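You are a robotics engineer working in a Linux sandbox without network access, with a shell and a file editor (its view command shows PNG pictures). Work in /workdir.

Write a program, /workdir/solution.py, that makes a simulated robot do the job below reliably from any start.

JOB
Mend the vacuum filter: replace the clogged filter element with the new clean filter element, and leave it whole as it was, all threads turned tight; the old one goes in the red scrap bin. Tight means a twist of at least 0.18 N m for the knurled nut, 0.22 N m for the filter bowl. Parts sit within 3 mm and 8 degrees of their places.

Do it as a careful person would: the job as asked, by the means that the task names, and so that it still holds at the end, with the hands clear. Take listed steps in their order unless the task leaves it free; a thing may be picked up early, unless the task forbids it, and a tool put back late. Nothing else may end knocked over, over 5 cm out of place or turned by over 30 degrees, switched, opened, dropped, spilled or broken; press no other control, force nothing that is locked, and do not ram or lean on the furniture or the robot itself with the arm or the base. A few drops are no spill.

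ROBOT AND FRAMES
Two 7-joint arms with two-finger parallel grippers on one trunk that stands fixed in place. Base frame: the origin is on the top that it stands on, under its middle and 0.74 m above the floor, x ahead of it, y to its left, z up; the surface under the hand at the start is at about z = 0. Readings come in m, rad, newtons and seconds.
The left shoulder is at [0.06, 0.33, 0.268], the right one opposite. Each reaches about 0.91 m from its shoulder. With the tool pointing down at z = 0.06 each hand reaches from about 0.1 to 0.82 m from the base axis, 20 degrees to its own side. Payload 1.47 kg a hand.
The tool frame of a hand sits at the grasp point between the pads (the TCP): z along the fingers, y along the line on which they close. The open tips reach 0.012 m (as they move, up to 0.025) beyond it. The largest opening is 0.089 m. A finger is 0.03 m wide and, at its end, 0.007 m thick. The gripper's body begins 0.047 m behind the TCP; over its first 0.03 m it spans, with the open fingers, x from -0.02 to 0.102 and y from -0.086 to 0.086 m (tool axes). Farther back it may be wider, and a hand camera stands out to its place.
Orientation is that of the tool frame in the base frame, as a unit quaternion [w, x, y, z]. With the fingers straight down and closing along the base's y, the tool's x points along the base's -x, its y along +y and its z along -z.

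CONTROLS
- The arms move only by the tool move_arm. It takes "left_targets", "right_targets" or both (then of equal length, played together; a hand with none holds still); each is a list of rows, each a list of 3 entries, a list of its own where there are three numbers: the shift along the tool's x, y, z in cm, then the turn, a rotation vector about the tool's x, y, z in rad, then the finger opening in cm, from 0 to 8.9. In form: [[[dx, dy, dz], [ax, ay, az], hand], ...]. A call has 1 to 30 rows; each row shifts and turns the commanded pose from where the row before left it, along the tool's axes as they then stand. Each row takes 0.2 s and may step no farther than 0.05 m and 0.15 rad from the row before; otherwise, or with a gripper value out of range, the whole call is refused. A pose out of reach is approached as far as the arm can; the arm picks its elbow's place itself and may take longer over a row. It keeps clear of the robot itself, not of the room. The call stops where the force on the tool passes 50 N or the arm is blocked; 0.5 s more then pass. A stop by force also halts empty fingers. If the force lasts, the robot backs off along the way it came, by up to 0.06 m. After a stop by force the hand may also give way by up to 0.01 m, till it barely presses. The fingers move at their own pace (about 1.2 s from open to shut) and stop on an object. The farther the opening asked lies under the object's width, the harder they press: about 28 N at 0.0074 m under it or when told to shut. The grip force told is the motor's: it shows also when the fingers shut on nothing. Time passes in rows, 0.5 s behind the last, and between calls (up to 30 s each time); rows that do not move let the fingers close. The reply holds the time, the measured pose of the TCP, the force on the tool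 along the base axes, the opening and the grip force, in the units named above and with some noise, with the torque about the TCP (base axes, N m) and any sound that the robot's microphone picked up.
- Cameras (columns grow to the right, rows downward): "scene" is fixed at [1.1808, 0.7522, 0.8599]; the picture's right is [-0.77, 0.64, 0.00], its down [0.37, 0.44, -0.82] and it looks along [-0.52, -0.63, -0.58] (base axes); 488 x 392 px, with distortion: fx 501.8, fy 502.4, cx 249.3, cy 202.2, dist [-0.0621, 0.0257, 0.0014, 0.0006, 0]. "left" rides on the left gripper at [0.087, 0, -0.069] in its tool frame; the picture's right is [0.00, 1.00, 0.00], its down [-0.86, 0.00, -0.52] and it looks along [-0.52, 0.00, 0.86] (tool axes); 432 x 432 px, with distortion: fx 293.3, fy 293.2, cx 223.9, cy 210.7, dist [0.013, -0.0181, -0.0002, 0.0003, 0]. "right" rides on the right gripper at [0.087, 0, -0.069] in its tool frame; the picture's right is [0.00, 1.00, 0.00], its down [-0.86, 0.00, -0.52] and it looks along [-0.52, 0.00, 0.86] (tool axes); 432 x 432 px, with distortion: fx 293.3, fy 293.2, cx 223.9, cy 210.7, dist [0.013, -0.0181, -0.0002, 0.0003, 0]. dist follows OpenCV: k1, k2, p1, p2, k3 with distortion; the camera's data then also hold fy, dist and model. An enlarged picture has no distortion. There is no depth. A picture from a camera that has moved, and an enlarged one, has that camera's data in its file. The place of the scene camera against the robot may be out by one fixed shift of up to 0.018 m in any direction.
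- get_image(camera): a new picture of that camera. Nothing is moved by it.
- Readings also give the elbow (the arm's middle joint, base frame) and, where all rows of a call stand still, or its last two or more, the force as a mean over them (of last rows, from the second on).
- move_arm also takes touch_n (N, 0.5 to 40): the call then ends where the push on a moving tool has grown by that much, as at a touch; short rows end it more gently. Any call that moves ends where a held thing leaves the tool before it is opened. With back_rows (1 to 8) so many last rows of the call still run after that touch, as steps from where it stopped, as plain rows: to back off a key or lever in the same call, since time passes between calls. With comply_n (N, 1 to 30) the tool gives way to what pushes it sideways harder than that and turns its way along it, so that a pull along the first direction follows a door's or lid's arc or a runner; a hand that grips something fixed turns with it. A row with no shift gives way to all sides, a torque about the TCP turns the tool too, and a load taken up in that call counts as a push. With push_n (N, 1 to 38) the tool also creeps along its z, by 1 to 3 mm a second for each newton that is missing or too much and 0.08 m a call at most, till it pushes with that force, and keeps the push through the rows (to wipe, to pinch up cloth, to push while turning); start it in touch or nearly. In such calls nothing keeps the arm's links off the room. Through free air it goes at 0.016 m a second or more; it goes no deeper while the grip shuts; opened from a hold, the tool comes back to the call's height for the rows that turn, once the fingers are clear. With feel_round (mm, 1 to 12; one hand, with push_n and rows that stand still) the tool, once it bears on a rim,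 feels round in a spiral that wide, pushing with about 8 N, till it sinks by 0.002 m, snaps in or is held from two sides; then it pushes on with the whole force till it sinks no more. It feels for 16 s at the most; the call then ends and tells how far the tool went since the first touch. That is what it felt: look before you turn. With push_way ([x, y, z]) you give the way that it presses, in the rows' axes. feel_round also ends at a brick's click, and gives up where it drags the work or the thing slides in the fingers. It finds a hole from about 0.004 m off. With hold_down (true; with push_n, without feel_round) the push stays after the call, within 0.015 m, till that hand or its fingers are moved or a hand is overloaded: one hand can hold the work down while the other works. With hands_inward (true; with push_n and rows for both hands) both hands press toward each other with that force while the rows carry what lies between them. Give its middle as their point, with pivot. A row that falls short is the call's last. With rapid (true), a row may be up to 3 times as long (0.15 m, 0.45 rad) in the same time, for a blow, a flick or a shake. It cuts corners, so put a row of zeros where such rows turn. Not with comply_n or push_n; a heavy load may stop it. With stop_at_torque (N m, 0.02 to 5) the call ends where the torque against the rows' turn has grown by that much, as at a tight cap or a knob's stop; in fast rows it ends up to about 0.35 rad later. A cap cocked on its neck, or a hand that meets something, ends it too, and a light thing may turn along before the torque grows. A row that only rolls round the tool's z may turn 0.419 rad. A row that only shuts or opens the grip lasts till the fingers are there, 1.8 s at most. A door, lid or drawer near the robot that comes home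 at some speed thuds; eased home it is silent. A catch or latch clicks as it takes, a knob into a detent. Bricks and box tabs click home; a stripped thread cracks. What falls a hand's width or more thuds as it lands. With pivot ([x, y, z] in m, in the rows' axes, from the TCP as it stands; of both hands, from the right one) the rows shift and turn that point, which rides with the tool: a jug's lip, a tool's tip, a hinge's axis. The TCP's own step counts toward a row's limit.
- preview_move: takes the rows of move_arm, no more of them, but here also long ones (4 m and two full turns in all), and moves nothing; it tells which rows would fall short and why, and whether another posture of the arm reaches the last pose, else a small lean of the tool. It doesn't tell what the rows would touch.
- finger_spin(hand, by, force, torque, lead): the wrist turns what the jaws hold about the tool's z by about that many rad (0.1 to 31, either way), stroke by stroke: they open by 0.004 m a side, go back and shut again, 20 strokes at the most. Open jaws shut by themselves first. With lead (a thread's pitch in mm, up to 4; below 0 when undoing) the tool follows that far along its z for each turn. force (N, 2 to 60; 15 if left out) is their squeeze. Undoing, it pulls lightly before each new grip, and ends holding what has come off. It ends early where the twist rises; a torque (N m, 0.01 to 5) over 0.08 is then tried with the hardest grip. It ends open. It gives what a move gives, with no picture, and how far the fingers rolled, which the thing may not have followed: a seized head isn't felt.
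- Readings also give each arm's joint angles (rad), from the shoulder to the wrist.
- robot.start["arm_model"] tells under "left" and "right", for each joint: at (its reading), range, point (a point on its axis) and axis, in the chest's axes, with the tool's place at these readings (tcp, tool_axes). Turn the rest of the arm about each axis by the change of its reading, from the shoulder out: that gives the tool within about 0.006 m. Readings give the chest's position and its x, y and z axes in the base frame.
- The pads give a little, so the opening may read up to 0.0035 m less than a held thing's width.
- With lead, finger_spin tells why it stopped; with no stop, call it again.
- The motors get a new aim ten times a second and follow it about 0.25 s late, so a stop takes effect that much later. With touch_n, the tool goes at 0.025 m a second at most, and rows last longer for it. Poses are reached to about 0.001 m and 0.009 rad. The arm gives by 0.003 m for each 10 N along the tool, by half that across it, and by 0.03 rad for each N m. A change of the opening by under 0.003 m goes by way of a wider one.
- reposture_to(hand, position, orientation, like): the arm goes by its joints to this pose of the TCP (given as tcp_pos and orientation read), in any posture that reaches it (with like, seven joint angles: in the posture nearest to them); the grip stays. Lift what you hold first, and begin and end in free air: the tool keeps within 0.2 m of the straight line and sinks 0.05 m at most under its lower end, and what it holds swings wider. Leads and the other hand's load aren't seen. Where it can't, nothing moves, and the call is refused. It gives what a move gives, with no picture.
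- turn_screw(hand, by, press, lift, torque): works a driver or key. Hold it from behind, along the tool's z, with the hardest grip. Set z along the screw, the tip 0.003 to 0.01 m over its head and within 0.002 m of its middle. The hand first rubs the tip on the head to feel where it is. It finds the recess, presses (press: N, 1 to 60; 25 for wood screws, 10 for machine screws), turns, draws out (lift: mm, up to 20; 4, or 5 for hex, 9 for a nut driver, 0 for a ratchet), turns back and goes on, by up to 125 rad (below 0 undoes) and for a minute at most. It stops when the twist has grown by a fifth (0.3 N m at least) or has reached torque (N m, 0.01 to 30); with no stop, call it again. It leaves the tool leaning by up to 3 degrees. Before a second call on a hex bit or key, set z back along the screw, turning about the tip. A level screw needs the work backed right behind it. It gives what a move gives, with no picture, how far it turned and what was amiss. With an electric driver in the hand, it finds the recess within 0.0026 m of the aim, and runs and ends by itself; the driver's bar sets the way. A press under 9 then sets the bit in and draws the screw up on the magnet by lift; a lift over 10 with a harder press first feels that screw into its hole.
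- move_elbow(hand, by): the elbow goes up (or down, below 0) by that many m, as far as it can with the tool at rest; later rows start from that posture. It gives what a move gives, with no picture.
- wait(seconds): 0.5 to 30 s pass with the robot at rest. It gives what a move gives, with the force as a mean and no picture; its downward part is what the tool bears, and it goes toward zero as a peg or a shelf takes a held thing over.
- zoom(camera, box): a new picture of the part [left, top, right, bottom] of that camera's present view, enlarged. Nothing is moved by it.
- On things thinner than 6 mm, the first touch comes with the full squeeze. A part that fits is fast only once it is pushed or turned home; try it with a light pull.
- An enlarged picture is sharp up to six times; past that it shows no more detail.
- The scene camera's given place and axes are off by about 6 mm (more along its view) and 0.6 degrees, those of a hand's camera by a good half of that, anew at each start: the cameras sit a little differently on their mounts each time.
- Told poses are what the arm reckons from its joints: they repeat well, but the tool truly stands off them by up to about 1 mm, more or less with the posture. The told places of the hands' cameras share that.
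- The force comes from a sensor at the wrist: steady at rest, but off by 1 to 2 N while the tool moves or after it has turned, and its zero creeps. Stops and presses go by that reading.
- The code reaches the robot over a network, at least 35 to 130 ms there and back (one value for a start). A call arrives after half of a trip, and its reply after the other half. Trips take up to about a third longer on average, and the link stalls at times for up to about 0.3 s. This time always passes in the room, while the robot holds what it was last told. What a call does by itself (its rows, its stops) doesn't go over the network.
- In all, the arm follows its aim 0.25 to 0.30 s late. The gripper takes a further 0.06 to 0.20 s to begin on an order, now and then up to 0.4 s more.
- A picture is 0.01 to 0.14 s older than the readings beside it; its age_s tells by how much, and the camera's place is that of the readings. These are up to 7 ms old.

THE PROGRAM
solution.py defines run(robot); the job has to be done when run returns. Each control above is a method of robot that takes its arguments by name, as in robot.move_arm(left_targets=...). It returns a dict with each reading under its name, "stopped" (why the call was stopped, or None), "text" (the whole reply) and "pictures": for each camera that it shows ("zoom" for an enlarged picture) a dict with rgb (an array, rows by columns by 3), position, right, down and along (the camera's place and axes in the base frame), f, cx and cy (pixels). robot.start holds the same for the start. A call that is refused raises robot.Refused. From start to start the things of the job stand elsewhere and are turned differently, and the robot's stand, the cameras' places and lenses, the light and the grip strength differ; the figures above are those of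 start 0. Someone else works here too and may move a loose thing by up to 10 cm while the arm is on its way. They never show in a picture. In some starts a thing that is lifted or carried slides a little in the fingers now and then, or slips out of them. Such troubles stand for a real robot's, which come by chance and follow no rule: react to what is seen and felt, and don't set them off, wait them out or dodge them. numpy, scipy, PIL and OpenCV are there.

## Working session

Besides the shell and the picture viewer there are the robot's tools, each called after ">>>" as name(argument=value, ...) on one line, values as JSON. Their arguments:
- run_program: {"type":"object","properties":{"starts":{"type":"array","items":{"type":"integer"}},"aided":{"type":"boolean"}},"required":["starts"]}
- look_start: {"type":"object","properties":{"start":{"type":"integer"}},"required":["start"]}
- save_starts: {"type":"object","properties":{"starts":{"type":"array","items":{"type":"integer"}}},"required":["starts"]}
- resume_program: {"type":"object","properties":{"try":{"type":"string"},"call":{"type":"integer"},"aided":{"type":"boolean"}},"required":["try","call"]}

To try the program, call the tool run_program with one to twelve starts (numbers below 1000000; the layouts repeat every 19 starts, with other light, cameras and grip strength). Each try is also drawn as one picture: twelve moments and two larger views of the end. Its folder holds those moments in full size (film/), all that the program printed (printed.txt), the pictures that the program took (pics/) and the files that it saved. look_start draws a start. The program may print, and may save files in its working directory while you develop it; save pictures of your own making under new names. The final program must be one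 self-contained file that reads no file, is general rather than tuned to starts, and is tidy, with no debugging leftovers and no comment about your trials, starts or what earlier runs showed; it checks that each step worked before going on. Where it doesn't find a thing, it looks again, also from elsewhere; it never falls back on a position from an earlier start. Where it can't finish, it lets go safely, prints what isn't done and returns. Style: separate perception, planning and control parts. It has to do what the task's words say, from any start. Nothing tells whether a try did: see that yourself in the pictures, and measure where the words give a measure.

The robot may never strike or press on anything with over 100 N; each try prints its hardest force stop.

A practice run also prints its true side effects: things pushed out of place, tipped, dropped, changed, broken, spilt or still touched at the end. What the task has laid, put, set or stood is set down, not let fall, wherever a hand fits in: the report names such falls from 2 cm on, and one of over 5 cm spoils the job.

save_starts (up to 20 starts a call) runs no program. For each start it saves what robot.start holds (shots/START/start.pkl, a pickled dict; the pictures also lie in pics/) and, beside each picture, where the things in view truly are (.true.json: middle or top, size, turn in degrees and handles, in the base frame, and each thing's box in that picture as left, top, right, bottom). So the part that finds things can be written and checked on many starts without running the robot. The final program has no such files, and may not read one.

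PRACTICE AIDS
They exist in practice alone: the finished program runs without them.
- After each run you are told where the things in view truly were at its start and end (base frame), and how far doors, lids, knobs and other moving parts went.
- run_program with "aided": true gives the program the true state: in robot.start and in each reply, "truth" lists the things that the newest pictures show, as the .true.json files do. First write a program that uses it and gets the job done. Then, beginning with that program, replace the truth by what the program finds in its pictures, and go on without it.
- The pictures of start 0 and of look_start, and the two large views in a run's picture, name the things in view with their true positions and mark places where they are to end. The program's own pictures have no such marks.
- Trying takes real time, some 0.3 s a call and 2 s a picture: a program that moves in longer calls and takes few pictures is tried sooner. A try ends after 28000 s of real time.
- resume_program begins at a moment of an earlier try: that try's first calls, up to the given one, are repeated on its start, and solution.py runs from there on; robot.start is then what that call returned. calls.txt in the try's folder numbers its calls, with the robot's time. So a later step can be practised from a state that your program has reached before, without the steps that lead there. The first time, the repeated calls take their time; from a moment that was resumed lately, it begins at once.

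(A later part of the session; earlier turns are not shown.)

```bash
cd /workdir && cat > dev/l.sh <<'EOF'
#!/bin/bash
# l.sh RUN FROM TO
sed -n "$2,$3p" /workdir/runs/*$1/log.txt | grep -v -E "^ +[0-9]+ (zoom|get_image)|>> straighten" | sed "s/{'hand.*like[^}]*}//; s/move_arm/mv/; s/'//g; s/  */ /g; s/\[ /[/g" | cut -c1-${W:-230}
EOF
chmod +x dev/l.sh; grep -h "= filled" runs/036*/log.txt | tr '\n' ' '; echo; W=330 dev/l.sh 036_start247 1 22; grep -n '^!!' runs/036_start{242,243,253}/log.txt | cut -c1-100; grep -n "50 N\|passed" runs/036_start242/log.txt | cut -c1-300
```

```text
  = filled 1.0   = filled 1.0   = filled 1.0   = filled 1.0   = filled 1.0   = filled 1.0   = filled 1.0   = filled 1.0   = filled 1.0 
>> survey []
>> first_views []
 1 1.3 l reposture_t 0 [352.1 171.5 368.2] F [0.3, 0.0, 0.9] Tz 0.01 gap 0.0889 0.1 q [0.5 -0.5 -0. 2.1 -0. 1.5 -2.1] el 0.0 
 3 4.5 l reposture_t 0 [352.2 171.4 368. ] F [-0.1, -0.3, 0.0] Tz 0.01 gap 0.0889 0.0 q [0.5 -0.5 0. 2.1 0. 1.5 -0. ] el -0.0 
 5 7.7 l reposture_t 0 [352.2 171.5 368.3] F [0.4, 0.0, 0.5] Tz 0.0 gap 0.0889 0.0 q [0.4 -0.5 0. 2.1 0. 1.5 2.1] el -0.01 
 7 9.7 r reposture_t 0 [278.4 -158.7 416.9] F [0.2, 0.2, 0.1] Tz -0.02 gap 0.0889 0.0 q [0.4 -0.6 0.2 2. 0.1 1.7 -2.5] el 0.04 {stopped: stopped (right hand): the arm was blocked (forearm on something outside), the right fore: , hardest press : 40 N, stops so far: 1, stopped (right: the arm was blocked (forearm on something outs
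!! first_views Trouble(the right arm did not get where it was sent)
>> survey []
>> first_views []
 8 10.6 l reposture_t 0 [352.1 171.4 368.3] F [0.1, -0.5, -0.1] Tz 0.01 gap 0.0889 0.1 q [0.4 -0.5 0. 2.1 0. 1.5 2.1] el -0.01 {hardest press : 40 N, stops so far: 1}
 10 13.7 l reposture_t 0 [352.2 171.3 367.9] F [0.2, -0.3, 0.2] Tz 0.01 gap 0.0889 0.1 q [0.5 -0.5 -0. 2.1 -0. 1.5 0. ] el 0.0 {hardest press : 40 N, stops so far: 1}
 12 16.9 l reposture_t 0 [352.2 171.2 368.4] F [-0.4, -0.2, 0.1] Tz 0.01 gap 0.0889 0.0 q [0.5 -0.5 -0. 2.1 -0. 1.5 -2.1] el 0.0 {hardest press : 40 N, stops so far: 1}
 14 18.9 r reposture_t 0 [278.5 -159.6 418.2] F [0.2, 0.1, 0.2] Tz -0.01 gap 0.0889 0.0 q [0.4 -0.6 0.2 2. 0.1 1.7 -2.4] el 0.04 {stopped: stopped (right hand): the arm was blocked (forearm on something outside), the right fore: , hardest press : 40 N, stops so far: 2, stopped (right: the arm was blocked (forearm on something ou
!! first_views Trouble(the right arm did not get where it was sent)
>> survey []
>> first_views []
runs/036_start242/log.txt:248:!! set_down Lost('the clogged element slipped out of the fingers')
runs/036_start243/log.txt:370:!! put_on Trouble('the knurled nut has slid in the fingers')
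runs/036_start243/log.txt:530:!! put_on Trouble('the filter bowl does not go on')
runs/036_start243/log.txt:547:!! put_on Trouble('the filter bowl does not go on')
runs/036_start243/log.txt:564:!! put_on Trouble('the filter bowl does not go on')
runs/036_start243/log.txt:581:!! put_on Trouble('the filter bowl does not go on')
runs/036_start243/log.txt:598:!! put_on Trouble('the filter bowl does not go on')
runs/036_start243/log.txt:615:!! put_on Trouble('the filter bowl does not go on')
runs/036_start243/log.txt:632:!! put_on Trouble('the filter bowl does not go on')
runs/036_start243/log.txt:649:!! put_on Trouble('the filter bowl does not go on')
runs/036_start253/log.txt:233:!! take_off Trouble('the right arm did not get where it was sent')
runs/036_start253/log.txt:238:!! scrap Trouble('the right arm did not get where it was sent')
runs/036_start253/log.txt:243:!! scrap Trouble('the right arm did not get where it was sent')
runs/036_start253/log.txt:248:!! scrap Trouble('the right arm did not get where it was sent')
217:    141 233.2 r move_arm 5 {'touch_n': 3} [ 302.4 -220.    26.3] F [0.0, 0.2, 0.8] Tz 0.0 gap 0.0408 25.9 q [ 0.3 -0.2  0.1  3.   0.1  0.4 -2.4] el 0.01 {'stopped': '5 (right hand): the force on the tool passed its limit at 50 N (the readings are from after the stop)', 'stops so far': '1, the ha
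218:    142 234.4 r move_arm 1  [ 302.3 -220.    26.2] F [0.0, 0.0, -0.1] Tz 0.0 gap 0.06 0.0 q [ 0.3 -0.2  0.1  3.   0.1  0.4 -2.5] el 0.01 {'stops so far': '1, the hardest at 50 N'}
219:    143 235.6 r move_arm 3  [ 301.8 -220.5  124.6] F [0.2, 0.1, -0.1] Tz -0.01 gap 0.06 0.1 q [ 0.4 -0.6  0.1  2.9  0.1  0.8 -2.5] el 0.01 {'stops so far': '1, the hardest at 50 N'}
225:    146 241.1 r move_arm 12  [390.8 -69.7 152.9] F [0.0, 0.2, 0.0] Tz 0.0 gap 0.0528 0.0 q [ 0.5 -0.1  0.2  2.3  0.   0.9 -2.4] el 0.0 {'stops so far': '1, the hardest at 50 N'}
228:    148 244.1 r move_arm 11 {'touch_n': 6} [390.9 -70.1  99.8] F [0.0, -0.1, -0.2] Tz 0.0 gap 0.0528 0.1 q [ 0.5  0.   0.2  2.4 -0.   0.7 -2.4] el -0.0 {'stops so far': '1, the hardest at 50 N'}
229:    149 245.5 r move_arm 1  [390.8 -70.2  99.7] F [0.0, -0.1, 0.3] Tz 0.0 gap 0.0336 24.9 q [ 0.5  0.   0.2  2.4 -0.   0.7 -2.4] el -0.0 {'stops so far': '1, the hardest at 50 N'}
233:    150 246.7 r move_arm 3 {'touch_n': 12} [391.  -69.6 107.6] F [0.0, 0.1, -0.5] Tz -0.01 gap 0.0336 25.2 q [ 0.5  0.   0.2  2.4  0.   0.7 -2.4] el -0.0 {'stops so far': '1, the hardest at 50 N'}
234:    151 248.1 r move_arm 4  [390.7 -70.3 186. ] F [0.0, 0.2, -0.1] Tz 0.0 gap 0.0336 24.9 q [ 0.5 -0.1  0.2  2.3  0.   1.  -2.4] el 0.01 {'stops so far': '1, the hardest at 50 N'}
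238:    153 252.0 r move_arm 9  [334.6  52.1 159.3] F [0.1, 0.1, -0.3] Tz 0.0 gap 0.0336 24.5 q [ 0.6  0.1  0.3  2.2 -0.   0.9 -2.4] el -0.01 {'stops so far': '1, the hardest at 50 N'}
239:    154 255.3 r reposture_t 0 {'hand': 'right', 'position': [0.33628659797411453, 0.05202062832249575, 0.15832208440534484], 'orientation': [0.0, 0.8337218173229096, 0.5521846895014249, 0.0], 'like': [0.613, 0.087, 0.342, 2.152, -0.038, 0.904, -0.19731171396144687]} [336.7  51.8 158.2] F [-0.1, 
240:    155 257.2 r move_arm 7  [281.1 174.1 158. ] F [-0.1, -0.4, 0.4] Tz -0.02 gap 0.0336 24.7 q [ 0.8  0.4  0.4  1.8 -0.2  1.  -0.1] el -0.04 {'stops so far': '1, the hardest at 50 N'}
247:    158 260.6 r move_arm 21 {'touch_n': 3} [281.4 173.8 109.8] F [-0.2, -0.3, -0.1] Tz -0.02 gap 0.024 0.0 q [ 0.8  0.4  0.4  1.9 -0.2  0.9 -0.1] el -0.04 {'stopped': '12 (right hand): the held thing left the tool', 'stops so far': '1, the hardest at 50 N'}
249:    159 261.4 r move_arm 1  [281.3 173.1 124.4] F [-0.1, 0.1, -0.1] Tz 0.0 gap 0.024 0.2 q [ 0.8  0.4  0.4  1.9 -0.2  0.9 -0.1] el -0.04 {'stops so far': '1, the hardest at 50 N'}
253:    160 263.3 r move_arm 5  [281.2 173.8 309.3] F [-0.2, 0.0, -0.3] Tz 0.0 gap 0.0888 0.0 q [ 0.8  0.3  0.5  1.5 -0.1  1.4 -0.1] el -0.03 {'stops so far': '1, the hardest at 50 N'}
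254:    161 266.2 r reposture_t 0 {'hand': 'right', 'position': [0.2811236065653792, 0.17417421854644963, 0.31], 'orientation': [-0.0, -0.05790874180095574, 0.9983218807694392, 0.0], 'like': [0.771, 0.274, 0.464, 1.492, -0.126, 1.403, -2.014688286038553]} [281.3 174.2 309.7] F [0.0, 0.6, -0.6] Tz 0.
255:    162 267.0 r move_arm 1  [279.4 175.3 309.6] F [0.0, 0.5, -0.5] Tz 0.02 gap 0.0888 0.0 q [ 0.7  0.3  0.5  1.5 -0.1  1.4 -2. ] el -0.03 {'stops so far': '1, the hardest at 50 N'}
257:    164 270.2 r reposture_t 0 {'hand': 'right', 'position': [0.27999999999999997, 0.17500000000000002, 0.31], 'orientation': [0.0, 0.8364776831319817, 0.5480009905302654, 0.0], 'like': [0.749, 0.279, 0.496, 1.489, -0.134, 1.405, 0.08800000000000008]} [279.7 175.4 309.6] F [0.0, -0.1, 0.0] Tz 0.0
259:    166 273.5 r reposture_t 0 {'hand': 'right', 'position': [0.27999999999999997, 0.17500000000000002, 0.31], 'orientation': [0.0, 0.8915558641685032, -0.45291074293590494, 0.0], 'like': [0.794, 0.276, 0.438, 1.487, -0.119, 1.405, 2.18]} [280.  175.5 310.3] F [0.0, 0.0, 0.2] Tz -0.01 gap 0.0888 
263:    168 276.1 r move_arm 5  [310.2 165.2 209.7] F [-0.1, 0.1, 0.1] Tz -0.01 gap 0.0888 0.0 q [ 0.8  0.3  0.4  1.7 -0.1  1.1  2.2] el -0.03 {'stops so far': '1, the hardest at 50 N'}
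265:    170 279.3 r reposture_t 0 {'hand': 'right', 'position': [0.31, 0.165, 0.21000000000000002], 'orientation': [0.0, 0.8517090148144866, 0.5240150323070292, 0.0], 'like': [0.766, 0.316, 0.387, 1.716, -0.133, 1.133, 0.08899999999999997]} [310.  165.  209.7] F [0.0, 0.2, -0.1] Tz -0.01 gap 0.0888 
267:    172 282.6 r reposture_t 0 {'hand': 'right', 'position': [0.31, 0.165, 0.21000000000000002], 'orientation': [-0.0, -0.030757062583441745, 0.9995268896339099, 0.0], 'like': [0.754, 0.318, 0.401, 1.716, -0.138, 1.136, -2.007]} [309.8 164.8 210. ] F [-0.1, 0.7, -0.7] Tz 0.01 gap 0.0888 0.0 q [ 0
277:    176 293.0 r move_arm 23  [ 404.  -211.2  124.8] F [-0.2, 0.5, -0.4] Tz 0.02 gap 0.0528 0.0 q [ 0.3 -0.2 -0.   2.6 -0.   0.8 -2.1] el -0.0 {'stops so far': '1, the hardest at 50 N'}
280:    178 294.0 r move_arm 1  [ 403.9 -211.   125.4] F [-0.1, 0.5, -0.2] Tz 0.01 gap 0.0528 0.0 q [ 0.3 -0.2 -0.   2.6 -0.   0.8 -2.1] el -0.0 {'stops so far': '1, the hardest at 50 N'}
281:    179 297.4 r move_arm 14 {'touch_n': 4} [ 403.4 -211.1   58. ] F [-0.1, -0.2, 0.0] Tz 0.0 gap 0.0528 0.1 q [ 0.3 -0.  -0.   2.6 -0.   0.5 -2.1] el 0.0 {'stops so far': '1, the hardest at 50 N'}
284:    181 299.0 r move_arm 1  [ 403.2 -211.2   57.8] F [-0.2, -0.1, 0.2] Tz 0.0 gap 0.034 25.2 q [ 0.3 -0.  -0.   2.6 -0.   0.5 -2.1] el 0.0 {'stops so far': '1, the hardest at 50 N'}
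288:    182 300.2 r move_arm 3 {'touch_n': 12} [ 403.4 -210.7   66.2] F [0.1, 0.0, -0.3] Tz 0.0 gap 0.034 24.6 q [ 0.3 -0.  -0.   2.6 -0.   0.6 -2.1] el 0.0 {'stops so far': '1, the hardest at 50 N'}
289:    183 301.0 r move_arm 1  [ 402.7 -211.3   74.6] F [0.2, 0.1, 0.0] Tz 0.0 gap 0.034 24.8 q [ 0.3 -0.1 -0.   2.6 -0.   0.6 -2.1] el -0.0 {'stops so far': '1, the hardest at 50 N'}
292:    185 304.5 r move_arm 13  [391.7 -69.7 184.5] F [0.2, 0.2, -0.3] Tz 0.01 gap 0.034 24.9 q [ 0.5 -0.1  0.1  2.3  0.   1.  -2.1] el 0.0 {'stops so far': '1, the hardest at 50 N'}
297:    187 305.7 r move_arm 1  [390.8 -70.  177.4] F [0.1, 0.3, -0.3] Tz 0.01 gap 0.034 25.1 q [ 0.5 -0.1  0.2  2.3  0.   0.9 -2.1] el 0.0 {'stops so far': '1, the hardest at 50 N'}
298:    188 309.8 r move_arm 17 {'touch_n': 7} [391.8 -69.5 100.1] F [-0.1, -0.2, 0.9] Tz 0.01 gap 0.034 24.7 q [ 0.5  0.   0.2  2.4 -0.   0.7 -2.1] el -0.0 {'stopped': '17 (right hand): touch', 'stops so far': '1, the hardest at 50 N'}
299:    189 311.0 r move_arm 1  [391.8 -69.6 100. ] F [0.0, -0.1, 0.0] Tz 0.01 gap 0.0528 0.0 q [ 0.5  0.   0.2  2.4 -0.   0.7 -2.1] el -0.0 {'stops so far': '1, the hardest at 50 N'}
300:    190 312.0 r move_arm 2  [390.2 -70.  151.9] F [0.0, 0.0, 0.1] Tz 0.0 gap 0.0528 0.1 q [ 0.5 -0.1  0.2  2.3  0.   0.9 -2.1] el 0.0 {'stops so far': '1, the hardest at 50 N'}
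309:    194 318.1 r move_arm 12  [ 302.5 -219.6  124.4] F [0.0, -0.3, 0.1] Tz 0.01 gap 0.06 0.1 q [ 0.4 -0.6  0.   2.9  0.   0.8 -2.1] el 0.0 {'stops so far': '1, the hardest at 50 N'}
312:    196 319.1 r move_arm 1  [ 302.7 -219.4  124.8] F [0.0, -0.3, -0.1] Tz 0.01 gap 0.06 0.0 q [ 0.4 -0.6  0.   2.9  0.   0.8 -2.1] el 0.0 {'stops so far': '1, the hardest at 50 N'}
313:    197 323.7 r move_arm 20 {'touch_n': 4} [ 303.2 -219.5   26.9] F [0.0, 0.1, 0.1] Tz 0.0 gap 0.0596 0.2 q [ 0.4 -0.2  0.   3.   0.   0.4 -2.1] el 0.0 {'stops so far': '1, the hardest at 50 N'}
316:    199 324.7 r move_arm 1 {'touch_n': 4} [ 302.6 -220.3   26.9] F [-0.1, -0.1, 0.0] Tz 0.0 gap 0.06 0.0 q [ 0.4 -0.2  0.   3.   0.   0.4 -2.1] el 0.0 {'stops so far': '1, the hardest at 50 N'}
317:    200 326.1 r move_arm 1  [ 302.7 -220.3   27. ] F [-0.1, 0.0, 0.2] Tz -0.01 gap 0.0404 24.8 q [ 0.4 -0.2  0.   3.   0.   0.4 -2.1] el 0.0 {'stops so far': '1, the hardest at 50 N'}
321:    201 327.1 r move_arm 2 {'touch_n': 12} [ 302.8 -220.5   34.1] F [0.2, -0.3, -0.4] Tz 0.0 gap 0.0404 24.9 q [ 0.4 -0.2  0.   3.   0.   0.4 -2.1] el 0.0 {'stops so far': '1, the hardest at 50 N'}
322:    202 327.9 r move_arm 1  [ 302.6 -220.2   44. ] F [-0.1, 0.0, -0.3] Tz 0.0 gap 0.0404 24.4 q [ 0.4 -0.3  0.   3.   0.   0.5 -2.1] el 0.0 {'stops so far': '1, the hardest at 50 N'}
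325:    204 331.4 r move_arm 14  [391.2 -69.5 154.3] F [0.0, -0.1, -0.3] Tz 0.0 gap 0.0404 25.0 q [ 0.5 -0.1  0.1  2.3  0.   0.9 -2.1] el 0.0 {'stops so far': '1, the hardest at 50 N'}
330:    206 332.6 r move_arm 1  [391.5 -69.6 147. ] F [-0.1, -0.1, -0.3] Tz 0.0 gap 0.0404 25.0 q [ 0.5 -0.1  0.1  2.3  0.   0.8 -2.1] el 0.0 {'stops so far': '1, the hardest at 50 N'}
331:    207 334.8 r move_arm 7 {'touch_n': 7} [391.5 -69.9 120.9] F [-0.1, -0.1, 0.6] Tz 0.01 gap 0.0404 24.4 q [ 0.5  0.   0.1  2.4  0.   0.8 -2.1] el -0.0 {'stopped': '7 (right hand): touch', 'stops so far': '1, the hardest at 50 N'}
332:    208 336.0 r move_arm 1  [391.5 -69.9 120.8] F [0.0, 0.1, -0.1] Tz 0.01 gap 0.0596 0.0 q [ 0.5  0.   0.1  2.4  0.   0.8 -2.1] el -0.0 {'stops so far': '1, the hardest at 50 N'}
333:    209 336.8 r move_arm 1  [391.1 -69.6 151.8] F [-0.1, 0.1, -0.2] Tz -0.01 gap 0.0596 0.0 q [ 0.5 -0.1  0.1  2.3  0.   0.9 -2.1] el 0.0 {'stops so far': '1, the hardest at 50 N'}
342:    213 342.0 r move_arm 9  [ 272.6 -140.2  125. ] F [-0.1, 0.1, -0.2] Tz 0.0 gap 0.0436 0.1 q [ 0.6 -0.5  0.1  2.8  0.1  0.8 -2.5] el 0.02 {'stops so far': '1, the hardest at 50 N'}
345:    215 343.1 r move_arm 1  [ 272.9 -140.1  125.1] F [0.0, 0.2, -0.3] Tz 0.0 gap 0.0436 0.0 q [ 0.6 -0.5  0.1  2.8  0.1  0.8 -2.5] el 0.02 {'stops so far': '1, the hardest at 50 N'}
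346:    216 347.7 r move_arm 20 {'touch_n': 4} [ 273.  -140.4   27. ] F [0.0, 0.0, 0.1] Tz 0.01 gap 0.0436 0.0 q [ 0.6 -0.1  0.1  2.9  0.1  0.4 -2.4] el 0.01 {'stops so far': '1, the hardest at 50 N'}
349:    218 349.3 r move_arm 1  [ 272.8 -140.5   27. ] F [-0.2, -0.1, 0.1] Tz 0.01 gap 0.0256 27.6 q [ 0.6 -0.1  0.1  2.9  0.1  0.4 -2.4] el 0.01 {'stops so far': '1, the hardest at 50 N'}
353:    219 350.3 r move_arm 2 {'touch_n': 12} [ 273.2 -139.9   35. ] F [0.1, -0.1, -0.7] Tz 0.0 gap 0.0256 27.6 q [ 0.6 -0.2  0.1  2.9  0.1  0.4 -2.4] el 0.01 {'stops so far': '1, the hardest at 50 N'}
354:    220 351.1 r move_arm 1  [ 272.6 -140.7   44.3] F [-0.1, 0.1, -0.6] Tz -0.01 gap 0.0256 27.2 q [ 0.6 -0.2  0.1  2.9  0.1  0.5 -2.4] el 0.01 {'stops so far': '1, the hardest at 50 N'}
357:    222 354.3 r move_arm 12  [391.9 -69.5 154.3] F [0.0, 0.0, -0.3] Tz 0.0 gap 0.0256 27.6 q [ 0.6 -0.1  0.1  2.3  0.   0.9 -2.4] el 0.0 {'stops so far': '1, the hardest at 50 N'}
362:    224 355.6 r move_arm 1  [391.1 -69.5 146.7] F [-0.1, 0.1, -0.5] Tz 0.0 gap 0.0256 28.6 q [ 0.6 -0.   0.1  2.3  0.   0.8 -2.4] el 0.0 {'stops so far': '1, the hardest at 50 N'}
363:    225 356.9 r move_arm 3 {'touch_n': 3} [391.2 -69.9 138.2] F [0.2, -0.1, 0.6] Tz 0.0 gap 0.0256 27.6 q [ 0.6 -0.   0.1  2.4  0.   0.8 -2.4] el 0.0 {'stopped': '3 (right hand): touch', 'stops so far': '1, the hardest at 50 N'}
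365:    226 360.3 r move_arm 14 {'stop_at_torque': 0.25} [391.1 -69.2 137.3] F [-3.0, -0.5, 3.2] Tz 0.02 gap 0.0256 27.7 q [ 0.4 -0.   0.2  2.4  0.   0.8  2.8] el 0.0 {'stops so far': '1, the hardest at 50 N'}
366:    227 361.9 r move_arm 1  [391.1 -69.2 137.3] F [-0.2, -0.3, 0.2] Tz 0.0 gap 0.0364 0.0 q [ 0.4 -0.   0.2  2.4  0.   0.8  2.8] el 0.0 {'stops so far': '1, the hardest at 50 N'}
367:    228 365.3 r move_arm 14  [391.3 -69.4 136.3] F [0.2, -0.1, -0.1] Tz 0.01 gap 0.0368 0.0 q [ 0.5 -0.   0.2  2.4  0.   0.8 -2.9] el 0.0 {'stops so far': '1, the hardest at 50 N'}
370:    230 367.0 r move_arm 1  [391.5 -69.7 136.4] F [0.5, -0.8, 0.0] Tz 0.01 gap 0.0256 24.9 q [ 0.5 -0.   0.2  2.4  0.   0.8 -2.9] el 0.0 {'stops so far': '1, the hardest at 50 N'}
371:    231 370.6 r move_arm 15 {'stop_at_torque': 0.25} [391.1 -69.5 135.5] F [-2.6, 1.0, 0.5] Tz 0.01 gap 0.0256 25.3 q [ 0.4 -0.   0.3  2.4  0.   0.8  2.9] el 0.0 {'stops so far': '1, the hardest at 50 N'}
372:    232 371.8 r move_arm 1  [391.4 -69.8 135.5] F [-0.3, -0.4, 0.4] Tz -0.01 gap 0.0356 0.0 q [ 0.4 -0.   0.3  2.4  0.   0.8  2.9] el 0.0 {'stops so far': '1, the hardest at 50 N'}
373:    233 375.3 r move_arm 14  [391.4 -69.5 135.1] F [-0.3, 0.2, -0.1] Tz 0.0 gap 0.0356 0.0 q [ 0.4 -0.   0.2  2.4  0.   0.8 -2.9] el 0.0 {'stops so far': '1, the hardest at 50 N'}
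376:    235 376.7 r move_arm 1  [391.6 -69.6 135.1] F [0.0, -0.3, 0.1] Tz 0.01 gap 0.026 27.7 q [ 0.4 -0.   0.2  2.4  0.   0.8 -2.9] el 0.0 {'stops so far': '1, the hardest at 50 N'}
377:    236 380.1 r move_arm 14 {'stop_at_torque': 0.25} [391.3 -69.1 134.1] F [-2.4, 1.0, 0.7] Tz -0.01 gap 0.026 27.9 q [ 0.3 -0.   0.3  2.4  0.   0.8  2.9] el 0.0 {'stops so far': '1, the hardest at 50 N'}
378:    237 381.3 r move_arm 1  [391.6 -69.5 134.2] F [-0.1, -0.7, 0.5] Tz -0.02 gap 0.0356 0.0 q [ 0.3 -0.   0.3  2.4  0.   0.8  2.9] el 0.0 {'stops so far': '1, the hardest at 50 N'}
379:    238 384.7 r move_arm 14  [392.  -69.7 133.6] F [0.0, 0.1, -0.1] Tz 0.0 gap 0.0356 0.0 q [ 0.4 -0.   0.2  2.4  0.   0.8 -2.9] el 0.0 {'stops so far': '1, the hardest at 50 N'}
382:    240 386.4 r move_arm 1  [391.9 -69.3 133.9] F [-0.1, 0.2, 0.2] Tz 0.01 gap 0.026 27.9 q [ 0.4 -0.   0.2  2.4  0.   0.8 -2.9] el 0.0 {'stops so far': '1, the hardest at 50 N'}
383:    241 390.0 r move_arm 15 {'stop_at_torque': 0.25} [391.5 -69.2 133. ] F [-0.7, 2.5, 1.9] Tz 0.01 gap 0.026 28.2 q [ 0.3 -0.   0.3  2.4  0.   0.8  2.9] el 0.0 {'stops so far': '1, the hardest at 50 N'}
384:    242 391.2 r move_arm 1  [391.5 -69.9 132.6] F [0.0, -0.6, 0.4] Tz -0.02 gap 0.0356 0.0 q [ 0.3 -0.   0.3  2.4  0.   0.8  2.9] el 0.0 {'stops so far': '1, the hardest at 50 N'}
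385:    243 394.6 r move_arm 14  [391.6 -70.  132.4] F [0.1, 0.0, 0.0] Tz 0.0 gap 0.0356 0.0 q [ 0.4 -0.   0.3  2.4  0.   0.8 -2.9] el 0.0 {'stops so far': '1, the hardest at 50 N'}
388:    245 396.4 r move_arm 1  [391.6 -69.8 132.3] F [-0.4, 0.9, 0.0] Tz 0.0 gap 0.026 28.0 q [ 0.4 -0.   0.3  2.4  0.   0.8 -2.9] el 0.0 {'stops so far': '1, the hardest at 50 N'}
389:    246 400.0 r move_arm 15 {'stop_at_torque': 0.25} [391.3 -69.4 131.4] F [-3.2, 0.0, 3.2] Tz 0.07 gap 0.026 28.3 q [ 0.3 -0.   0.3  2.4  0.   0.8  2.9] el 0.0 {'stops so far': '1, the hardest at 50 N'}
390:    247 401.6 r move_arm 1  [391.3 -69.4 131.3] F [0.1, -0.6, 0.4] Tz -0.02 gap 0.0356 0.1 q [ 0.3 -0.   0.3  2.4  0.   0.8  2.9] el 0.0 {'stops so far': '1, the hardest at 50 N'}
391:    248 405.1 r move_arm 14  [391.7 -69.7 130.9] F [0.1, 0.0, 0.2] Tz -0.01 gap 0.0356 0.1 q [ 0.4 -0.   0.3  2.4  0.   0.8 -2.9] el 0.0 {'stops so far': '1, the hardest at 50 N'}
394:    250 406.3 r move_arm 2  [391.4 -69.8 133.2] F [0.2, 0.1, 0.0] Tz 0.0 gap 0.0356 0.1 q [ 0.4 -0.   0.3  2.4  0.   0.8 -2.9] el 0.0 {'stops so far': '1, the hardest at 50 N'}
395:    251 407.5 r move_arm 1  [391.2 -69.4 133.3] F [-0.3, 1.1, -0.1] Tz 0.02 gap 0.026 27.3 q [ 0.4 -0.   0.3  2.4  0.   0.8 -2.9] el 0.0 {'stops so far': '1, the hardest at 50 N'}
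396:    252 411.3 r move_arm 14 {'stop_at_torque': 0.25} [391.1 -69.5 132.1] F [-0.6, 0.2, 0.6] Tz 0.02 gap 0.0252 26.7 q [ 0.3 -0.   0.4  2.4  0.   0.8  2.9] el 0.0 {'stopped': '14 (right hand): torque', 'stops so far': '1, the hardest at 50 N'}
397:    253 412.6 r move_arm 1  [391.1 -69.5 132. ] F [-0.1, -0.3, 0.5] Tz -0.02 gap 0.036 0.0 q [ 0.3 -0.   0.4  2.4  0.   0.8  2.9] el 0.0 {'stops so far': '1, the hardest at 50 N'}
398:    254 416.0 r move_arm 14  [390.9 -69.9 131.5] F [0.1, 0.0, -0.1] Tz -0.01 gap 0.036 0.2 q [ 0.4 -0.   0.3  2.4  0.   0.8 -2.9] el 0.0 {'stops so far': '1, the hardest at 50 N'}
401:    256 417.7 r move_arm 1  [391.  -69.9 131.7] F [-0.7, 1.2, 0.2] Tz 0.01 gap 0.0252 24.9 q [ 0.4 -0.   0.3  2.4  0.   0.8 -2.9] el 0.0 {'stops so far': '1, the hardest at 50 N'}
403:    257 418.4 r move_arm 1  [391.  -69.9 131.7] F [0.1, 0.1, 0.5] Tz 0.35 gap 0.0252 25.0 q [ 0.4 -0.   0.3  2.4  0.   0.8 -2.8] el 0.0 {'stops so far': '1, the hardest at 50 N'}
404:    258 419.2 r move_arm 1  [391.  -69.9 131.6] F [0.4, 0.3, 0.0] Tz 0.25 gap 0.0256 26.2 q [ 0.4 -0.   0.3  2.4  0.   0.8 -2.7] el 0.0 {'stops so far': '1, the hardest at 50 N'}
405:    259 420.1 r move_arm 1  [390.9 -69.9 131.6] F [-0.1, 0.0, 0.3] Tz 0.23 gap 0.026 26.9 q [ 0.4 -0.   0.3  2.4  0.   0.8 -2.6] el 0.0 {'stops so far': '1, the hardest at 50 N'}
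406:    260 420.8 r move_arm 1  [390.4 -69.9 131.6] F [-2.1, 1.0, 0.3] Tz 0.17 gap 0.026 26.3 q [ 0.4 -0.   0.3  2.4  0.   0.8 -2.5] el 0.0 {'stops so far': '1, the hardest at 50 N'}
407:    261 421.6 r move_arm 1  [391.6 -70.  131.7] F [0.3, 0.5, 0.1] Tz 0.06 gap 0.0256 25.7 q [ 0.4 -0.   0.3  2.4  0.   0.8 -2.4] el 0.0 {'stops so far': '1, the hardest at 50 N'}
408:    262 422.4 r move_arm 1  [391.5 -70.1 131.7] F [-0.1, -0.3, 0.3] Tz 0.19 gap 0.0252 25.6 q [ 0.4 -0.   0.3  2.4  0.   0.8 -2.3] el 0.0 {'stops so far': '1, the hardest at 50 N'}
409:    263 423.2 r move_arm 1  [391.4 -70.1 131.7] F [-0.2, -0.6, 0.3] Tz 0.29 gap 0.0252 25.3 q [ 0.4 -0.   0.3  2.4  0.   0.8 -2.2] el 0.0 {'stops so far': '1, the hardest at 50 N'}
410:    264 424.8 r move_arm 1  [391.2 -70.  131.7] F [0.3, 0.1, 0.1] Tz 0.19 gap 0.0256 26.7 q [ 0.4 -0.   0.3  2.4  0.   0.8 -2.1] el 0.0 {'stops so far': '1, the hardest at 50 N'}
411:    265 425.6 r move_arm 1  [390.8 -70.  131.8] F [0.4, 1.1, -2.7] Tz 0.15 gap 0.026 26.6 q [ 0.4 -0.   0.3  2.4  0.   0.8 -2. ] el 0.0 {'stops so far': '1, the hardest at 50 N'}
412:    266 426.4 r move_arm 1  [391.5 -70.2 131.9] F [1.1, -0.4, -0.7] Tz 0.07 gap 0.0256 26.1 q [ 0.4 -0.   0.3  2.4  0.   0.8 -1.9] el 0.0 {'stops so far': '1, the hardest at 50 N'}
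413:    267 427.2 r move_arm 1  [391.3 -70.1 132. ] F [0.1, -0.2, -0.3] Tz 0.07 gap 0.0252 26.0 q [ 0.4 -0.   0.3  2.4  0.   0.8 -1.8] el 0.0 {'stops so far': '1, the hardest at 50 N'}
414:    268 428.0 r move_arm 1  [391.1 -70.  132.2] F [0.2, 0.1, -0.3] Tz 0.26 gap 0.0252 25.6 q [ 0.4 -0.   0.3  2.4  0.   0.8 -1.7] el 0.0 {'stops so far': '1, the hardest at 50 N'}
415:    269 428.8 r move_arm 1  [391.  -69.9 132.3] F [-0.6, -0.6, 0.4] Tz 0.23 gap 0.0256 25.5 q [ 0.4 -0.   0.3  2.4  0.   0.8 -1.6] el 0.0 {'stops so far': '1, the hardest at 50 N'}
416:    270 429.6 r move_arm 1  [390.7 -70.1 132.2] F [0.0, -0.1, 0.1] Tz 0.21 gap 0.026 26.0 q [ 0.4 -0.   0.3  2.4  0.   0.8 -1.5] el 0.0 {'stops so far': '1, the hardest at 50 N'}
417:    271 444.4 r finger_spin 0 {'hand': 'right', 'force': 60, 'by': 2.0, 'torque': 0.27, 'lead': 1.0} [390.8 -70.  131.4] F [0.0, -0.2, 0.7] Tz -0.03 gap 0.0392 0.1 q [ 0.3 -0.   0.3  2.4  0.   0.8 -1.1] el 0.0 {'stopped': 'the twist at the wrist rose to the torque asked for', 'stops so far': '1,
419:    272 445.4 r move_arm 1  [390.8 -70.  131.4] F [-0.1, -0.3, 0.6] Tz -0.02 gap 0.0444 0.0 q [ 0.3 -0.   0.3  2.4  0.   0.8 -1.1] el 0.0 {'stops so far': '1, the hardest at 50 N'}
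420:    273 446.2 r move_arm 1  [390.7 -69.7 160.8] F [-0.2, -0.4, 0.3] Tz -0.03 gap 0.0444 0.1 q [ 0.3 -0.1  0.3  2.3  0.   0.9 -1.1] el 0.01 {'stops so far': '1, the hardest at 50 N'}
429:    277 451.1 r reposture_t 0 {'hand': 'right', 'position': [0.3908, -0.07, 0.161], 'orientation': [-0.0, 0.037722661842273734, 0.9992882470956683, 0.0], 'like': [0.349, -0.08, 0.316, 2.332, 0.03, 0.885, -2.4241417017454934]} [391.1 -69.7 160.7] F [-0.1, 0.1, 0.2] Tz -0.02 gap 0.0444 0.1 q [ 0.4
430:    278 453.7 r move_arm 10  [219.7 -20.4 125.7] F [-0.1, 0.2, 0.2] Tz 0.0 gap 0.0744 0.0 q [ 0.6 -0.3  0.5  2.6  0.2  0.8 -2.6] el 0.04 {'stops so far': '1, the hardest at 50 N'}
433:    280 454.7 r move_arm 1  [221.3 -21.4 125.6] F [-0.1, 0.2, 0.0] Tz -0.01 gap 0.0744 0.0 q [ 0.6 -0.3  0.5  2.6  0.2  0.8 -2.6] el 0.04 {'stops so far': '1, the hardest at 50 N'}
434:    281 457.1 r move_arm 9 {'touch_n': 4} [221.1 -21.8  83. ] F [0.1, -0.1, 0.1] Tz 0.01 gap 0.0744 0.1 q [ 0.6 -0.2  0.5  2.7  0.1  0.6 -2.5] el 0.02 {'stops so far': '1, the hardest at 50 N'}
437:    283 458.9 r move_arm 1  [221.  -21.7  83.2] F [0.0, 0.3, 0.7] Tz 0.01 gap 0.0552 26.4 q [ 0.6 -0.2  0.5  2.7  0.1  0.6 -2.5] el 0.02 {'stops so far': '1, the hardest at 50 N'}
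441:    284 459.9 r move_arm 2 {'touch_n': 12} [221.2 -22.   90.5] F [0.0, 0.1, -0.7] Tz 0.0 gap 0.0552 26.5 q [ 0.6 -0.2  0.5  2.7  0.2  0.6 -2.5] el 0.03 {'stops so far': '1, the hardest at 50 N'}
442:    285 460.7 r move_arm 1  [221.1 -22.  100.4] F [0.0, 0.0, -0.7] Tz -0.01 gap 0.0552 26.2 q [ 0.6 -0.2  0.5  2.7  0.2  0.7 -2.5] el 0.03 {'stops so far': '1, the hardest at 50 N'}
445:    287 464.2 r move_arm 14  [391.1 -70.6 219.2] F [0.2, -0.2, -0.6] Tz -0.02 gap 0.0552 25.5 q [ 0.4 -0.2  0.3  2.2  0.   1.1 -2.4] el 0.01 {'stops so far': '1, the hardest at 50 N'}
450:    289 465.4 r move_arm 1  [391.  -70.  210.6] F [-0.1, 0.0, -0.6] Tz -0.01 gap 0.0552 26.6 q [ 0.4 -0.1  0.3  2.2  0.   1.  -2.4] el 0.01 {'stops so far': '1, the hardest at 50 N'}
451:    290 469.7 r move_arm 18 {'touch_n': 3} [391.1 -69.8 131. ] F [0.2, 0.0, 0.5] Tz 0.03 gap 0.0552 26.8 q [ 0.4 -0.   0.3  2.4  0.   0.8 -2.4] el 0.0 {'stopped': '18 (right hand): touch', 'stops so far': '1, the hardest at 50 N'}
453:    291 473.1 r move_arm 14 {'stop_at_torque': 0.25} [390.8 -69.7 129.5] F [-2.4, 1.1, 0.6] Tz 0.03 gap 0.0552 26.5 q [ 0.3 -0.   0.3  2.4  0.   0.8  2.8] el 0.0 {'stops so far': '1, the hardest at 50 N'}
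454:    292 474.3 r move_arm 1  [391.6 -70.4 129.4] F [-0.2, -0.4, 0.2] Tz -0.02 gap 0.0668 0.0 q [ 0.3 -0.   0.3  2.4  0.   0.8  2.8] el 0.0 {'stops so far': '1, the hardest at 50 N'}
455:    293 477.7 r move_arm 14  [391.1 -70.1 129.1] F [0.0, 0.2, -0.3] Tz 0.0 gap 0.0668 0.1 q [ 0.4 -0.   0.3  2.4  0.   0.8 -2.9] el 0.0 {'stops so far': '1, the hardest at 50 N'}
458:    295 479.4 r move_arm 1  [391.  -69.9 129.2] F [-0.1, 0.7, 0.4] Tz 0.01 gap 0.056 26.5 q [ 0.4 -0.   0.3  2.4  0.   0.8 -2.9] el 0.0 {'stops so far': '1, the hardest at 50 N'}
459:    296 483.0 r move_arm 15 {'stop_at_torque': 0.25} [390.8 -69.6 127.5] F [-1.4, 1.7, 0.4] Tz 0.0 gap 0.056 26.6 q [ 0.3 -0.   0.3  2.4  0.   0.8  2.9] el 0.0 {'stops so far': '1, the hardest at 50 N'}
460:    297 484.2 r move_arm 1  [391.8 -70.6 128.4] F [-0.2, -0.3, 0.4] Tz -0.02 gap 0.066 0.1 q [ 0.3 -0.   0.3  2.4  0.   0.8  2.9] el 0.0 {'stops so far': '1, the hardest at 50 N'}
461:    298 487.6 r move_arm 14  [391.6 -70.6 128. ] F [0.0, 0.0, -0.1] Tz 0.01 gap 0.066 0.1 q [ 0.4 -0.   0.3  2.4  0.   0.8 -2.9] el 0.0 {'stops so far': '1, the hardest at 50 N'}
464:    300 489.3 r move_arm 1  [391.2 -69.6 128.5] F [-0.4, 0.8, 0.3] Tz -0.01 gap 0.0552 25.3 q [ 0.4 -0.   0.3  2.4  0.   0.8 -2.9] el 0.0 {'stops so far': '1, the hardest at 50 N'}
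465:    301 492.7 r move_arm 14 {'stop_at_torque': 0.25} [390.9 -69.4 126.4] F [-2.5, 1.0, 0.5] Tz 0.01 gap 0.0552 26.0 q [ 0.3 -0.   0.4  2.4  0.   0.8  2.9] el 0.0 {'stops so far': '1, the hardest at 50 N'}
466:    302 493.9 r move_arm 1  [392.  -70.2 126.4] F [0.1, -0.3, 0.5] Tz 0.0 gap 0.0664 0.0 q [ 0.3 -0.   0.4  2.4  0.   0.8  2.9] el 0.0 {'stops so far': '1, the hardest at 50 N'}
467:    303 497.3 r move_arm 14  [391.7 -70.2 126.3] F [0.0, 0.0, -0.1] Tz -0.01 gap 0.0664 0.0 q [ 0.4 -0.   0.3  2.4  0.   0.8 -2.9] el 0.0 {'stops so far': '1, the hardest at 50 N'}
470:    305 498.9 r move_arm 1  [391.6 -69.8 126.6] F [-0.6, 2.0, 0.7] Tz 0.01 gap 0.056 26.8 q [ 0.4 -0.   0.3  2.4  0.   0.8 -2.9] el 0.0 {'stops so far': '1, the hardest at 50 N'}
471:    306 500.9 r move_arm 15 {'stop_at_torque': 0.25} [390.6 -70.  126.3] F [-0.4, 1.7, 0.8] Tz -0.28 gap 0.0552 25.6 q [ 0.3 -0.   0.3  2.4  0.   0.8 -0.8] el 0.0 {'stopped': '7 (right hand): torque', 'stops so far': '1, the hardest at 50 N'}
472:    307 502.2 r move_arm 1  [390.4 -70.1 126.3] F [-0.2, -0.9, 0.5] Tz -0.01 gap 0.0664 0.1 q [ 0.3 -0.   0.3  2.4 -0.   0.8 -0.8] el 0.0 {'stops so far': '1, the hardest at 50 N'}
473:    308 503.8 r move_arm 5  [392.  -70.9 126.1] F [-0.1, -0.1, 0.0] Tz 0.01 gap 0.0664 0.0 q [ 0.4 -0.   0.3  2.4 -0.   0.8 -2.7] el 0.0 {'stops so far': '1, the hardest at 50 N'}
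476:    310 504.9 r move_arm 1  [391.6 -70.8 125. ] F [0.0, -0.2, 0.1] Tz 0.01 gap 0.0664 0.1 q [ 0.4 -0.   0.3  2.4 -0.   0.8 -2.6] el 0.0 {'stops so far': '1, the hardest at 50 N'}
477:    311 506.3 r move_arm 1  [391.8 -69.8 125.6] F [-0.7, 2.5, 0.7] Tz 0.04 gap 0.0552 24.6 q [ 0.4 -0.   0.3  2.4 -0.   0.8 -2.6] el 0.0 {'stops so far': '1, the hardest at 50 N'}
479:    312 507.1 r move_arm 1  [391.8 -69.9 125.6] F [-0.5, 2.6, 1.6] Tz 0.33 gap 0.0552 24.0 q [ 0.4 -0.   0.3  2.4 -0.   0.8 -2.6] el 0.0 {'stops so far': '1, the hardest at 50 N'}
480:    313 507.9 r move_arm 1  [391.8 -69.9 125.5] F [-0.5, 2.6, 1.8] Tz 0.4 gap 0.0552 25.0 q [ 0.4 -0.   0.3  2.4 -0.   0.8 -2.5] el 0.0 {'stops so far': '1, the hardest at 50 N'}
481:    314 508.8 r move_arm 1  [391.6 -70.  125.4] F [-2.7, 0.2, 3.5] Tz 0.93 gap 0.0552 25.5 q [ 0.4 -0.   0.3  2.4  0.   0.8 -2.4] el 0.0 {'stops so far': '1, the hardest at 50 N'}
483:    315 510.2 r move_arm 1  [391.4 -70.9 124.5] F [0.0, -0.2, 0.2] Tz 0.0 gap 0.0748 0.2 q [ 0.4 -0.   0.3  2.4  0.   0.8 -2.4] el 0.0 {'stops so far': '1, the hardest at 50 N'}
484:    316 511.2 r move_arm 2  [391.  -71.2 172.8] F [0.1, -0.1, 0.2] Tz 0.0 gap 0.0748 0.1 q [ 0.4 -0.1  0.3  2.3  0.   0.9 -2.4] el 0.01 {'stops so far': '1, the hardest at 50 N'}
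489:    318 513.3 r move_arm 6  [390.1 -69.9 310.1] F [0.1, -0.3, 0.1] Tz 0.0 gap 0.0748 0.1 q [ 0.4 -0.2  0.3  2.   0.1  1.3 -2.4] el 0.02 {'stops so far': '1, the hardest at 50 N'}
```

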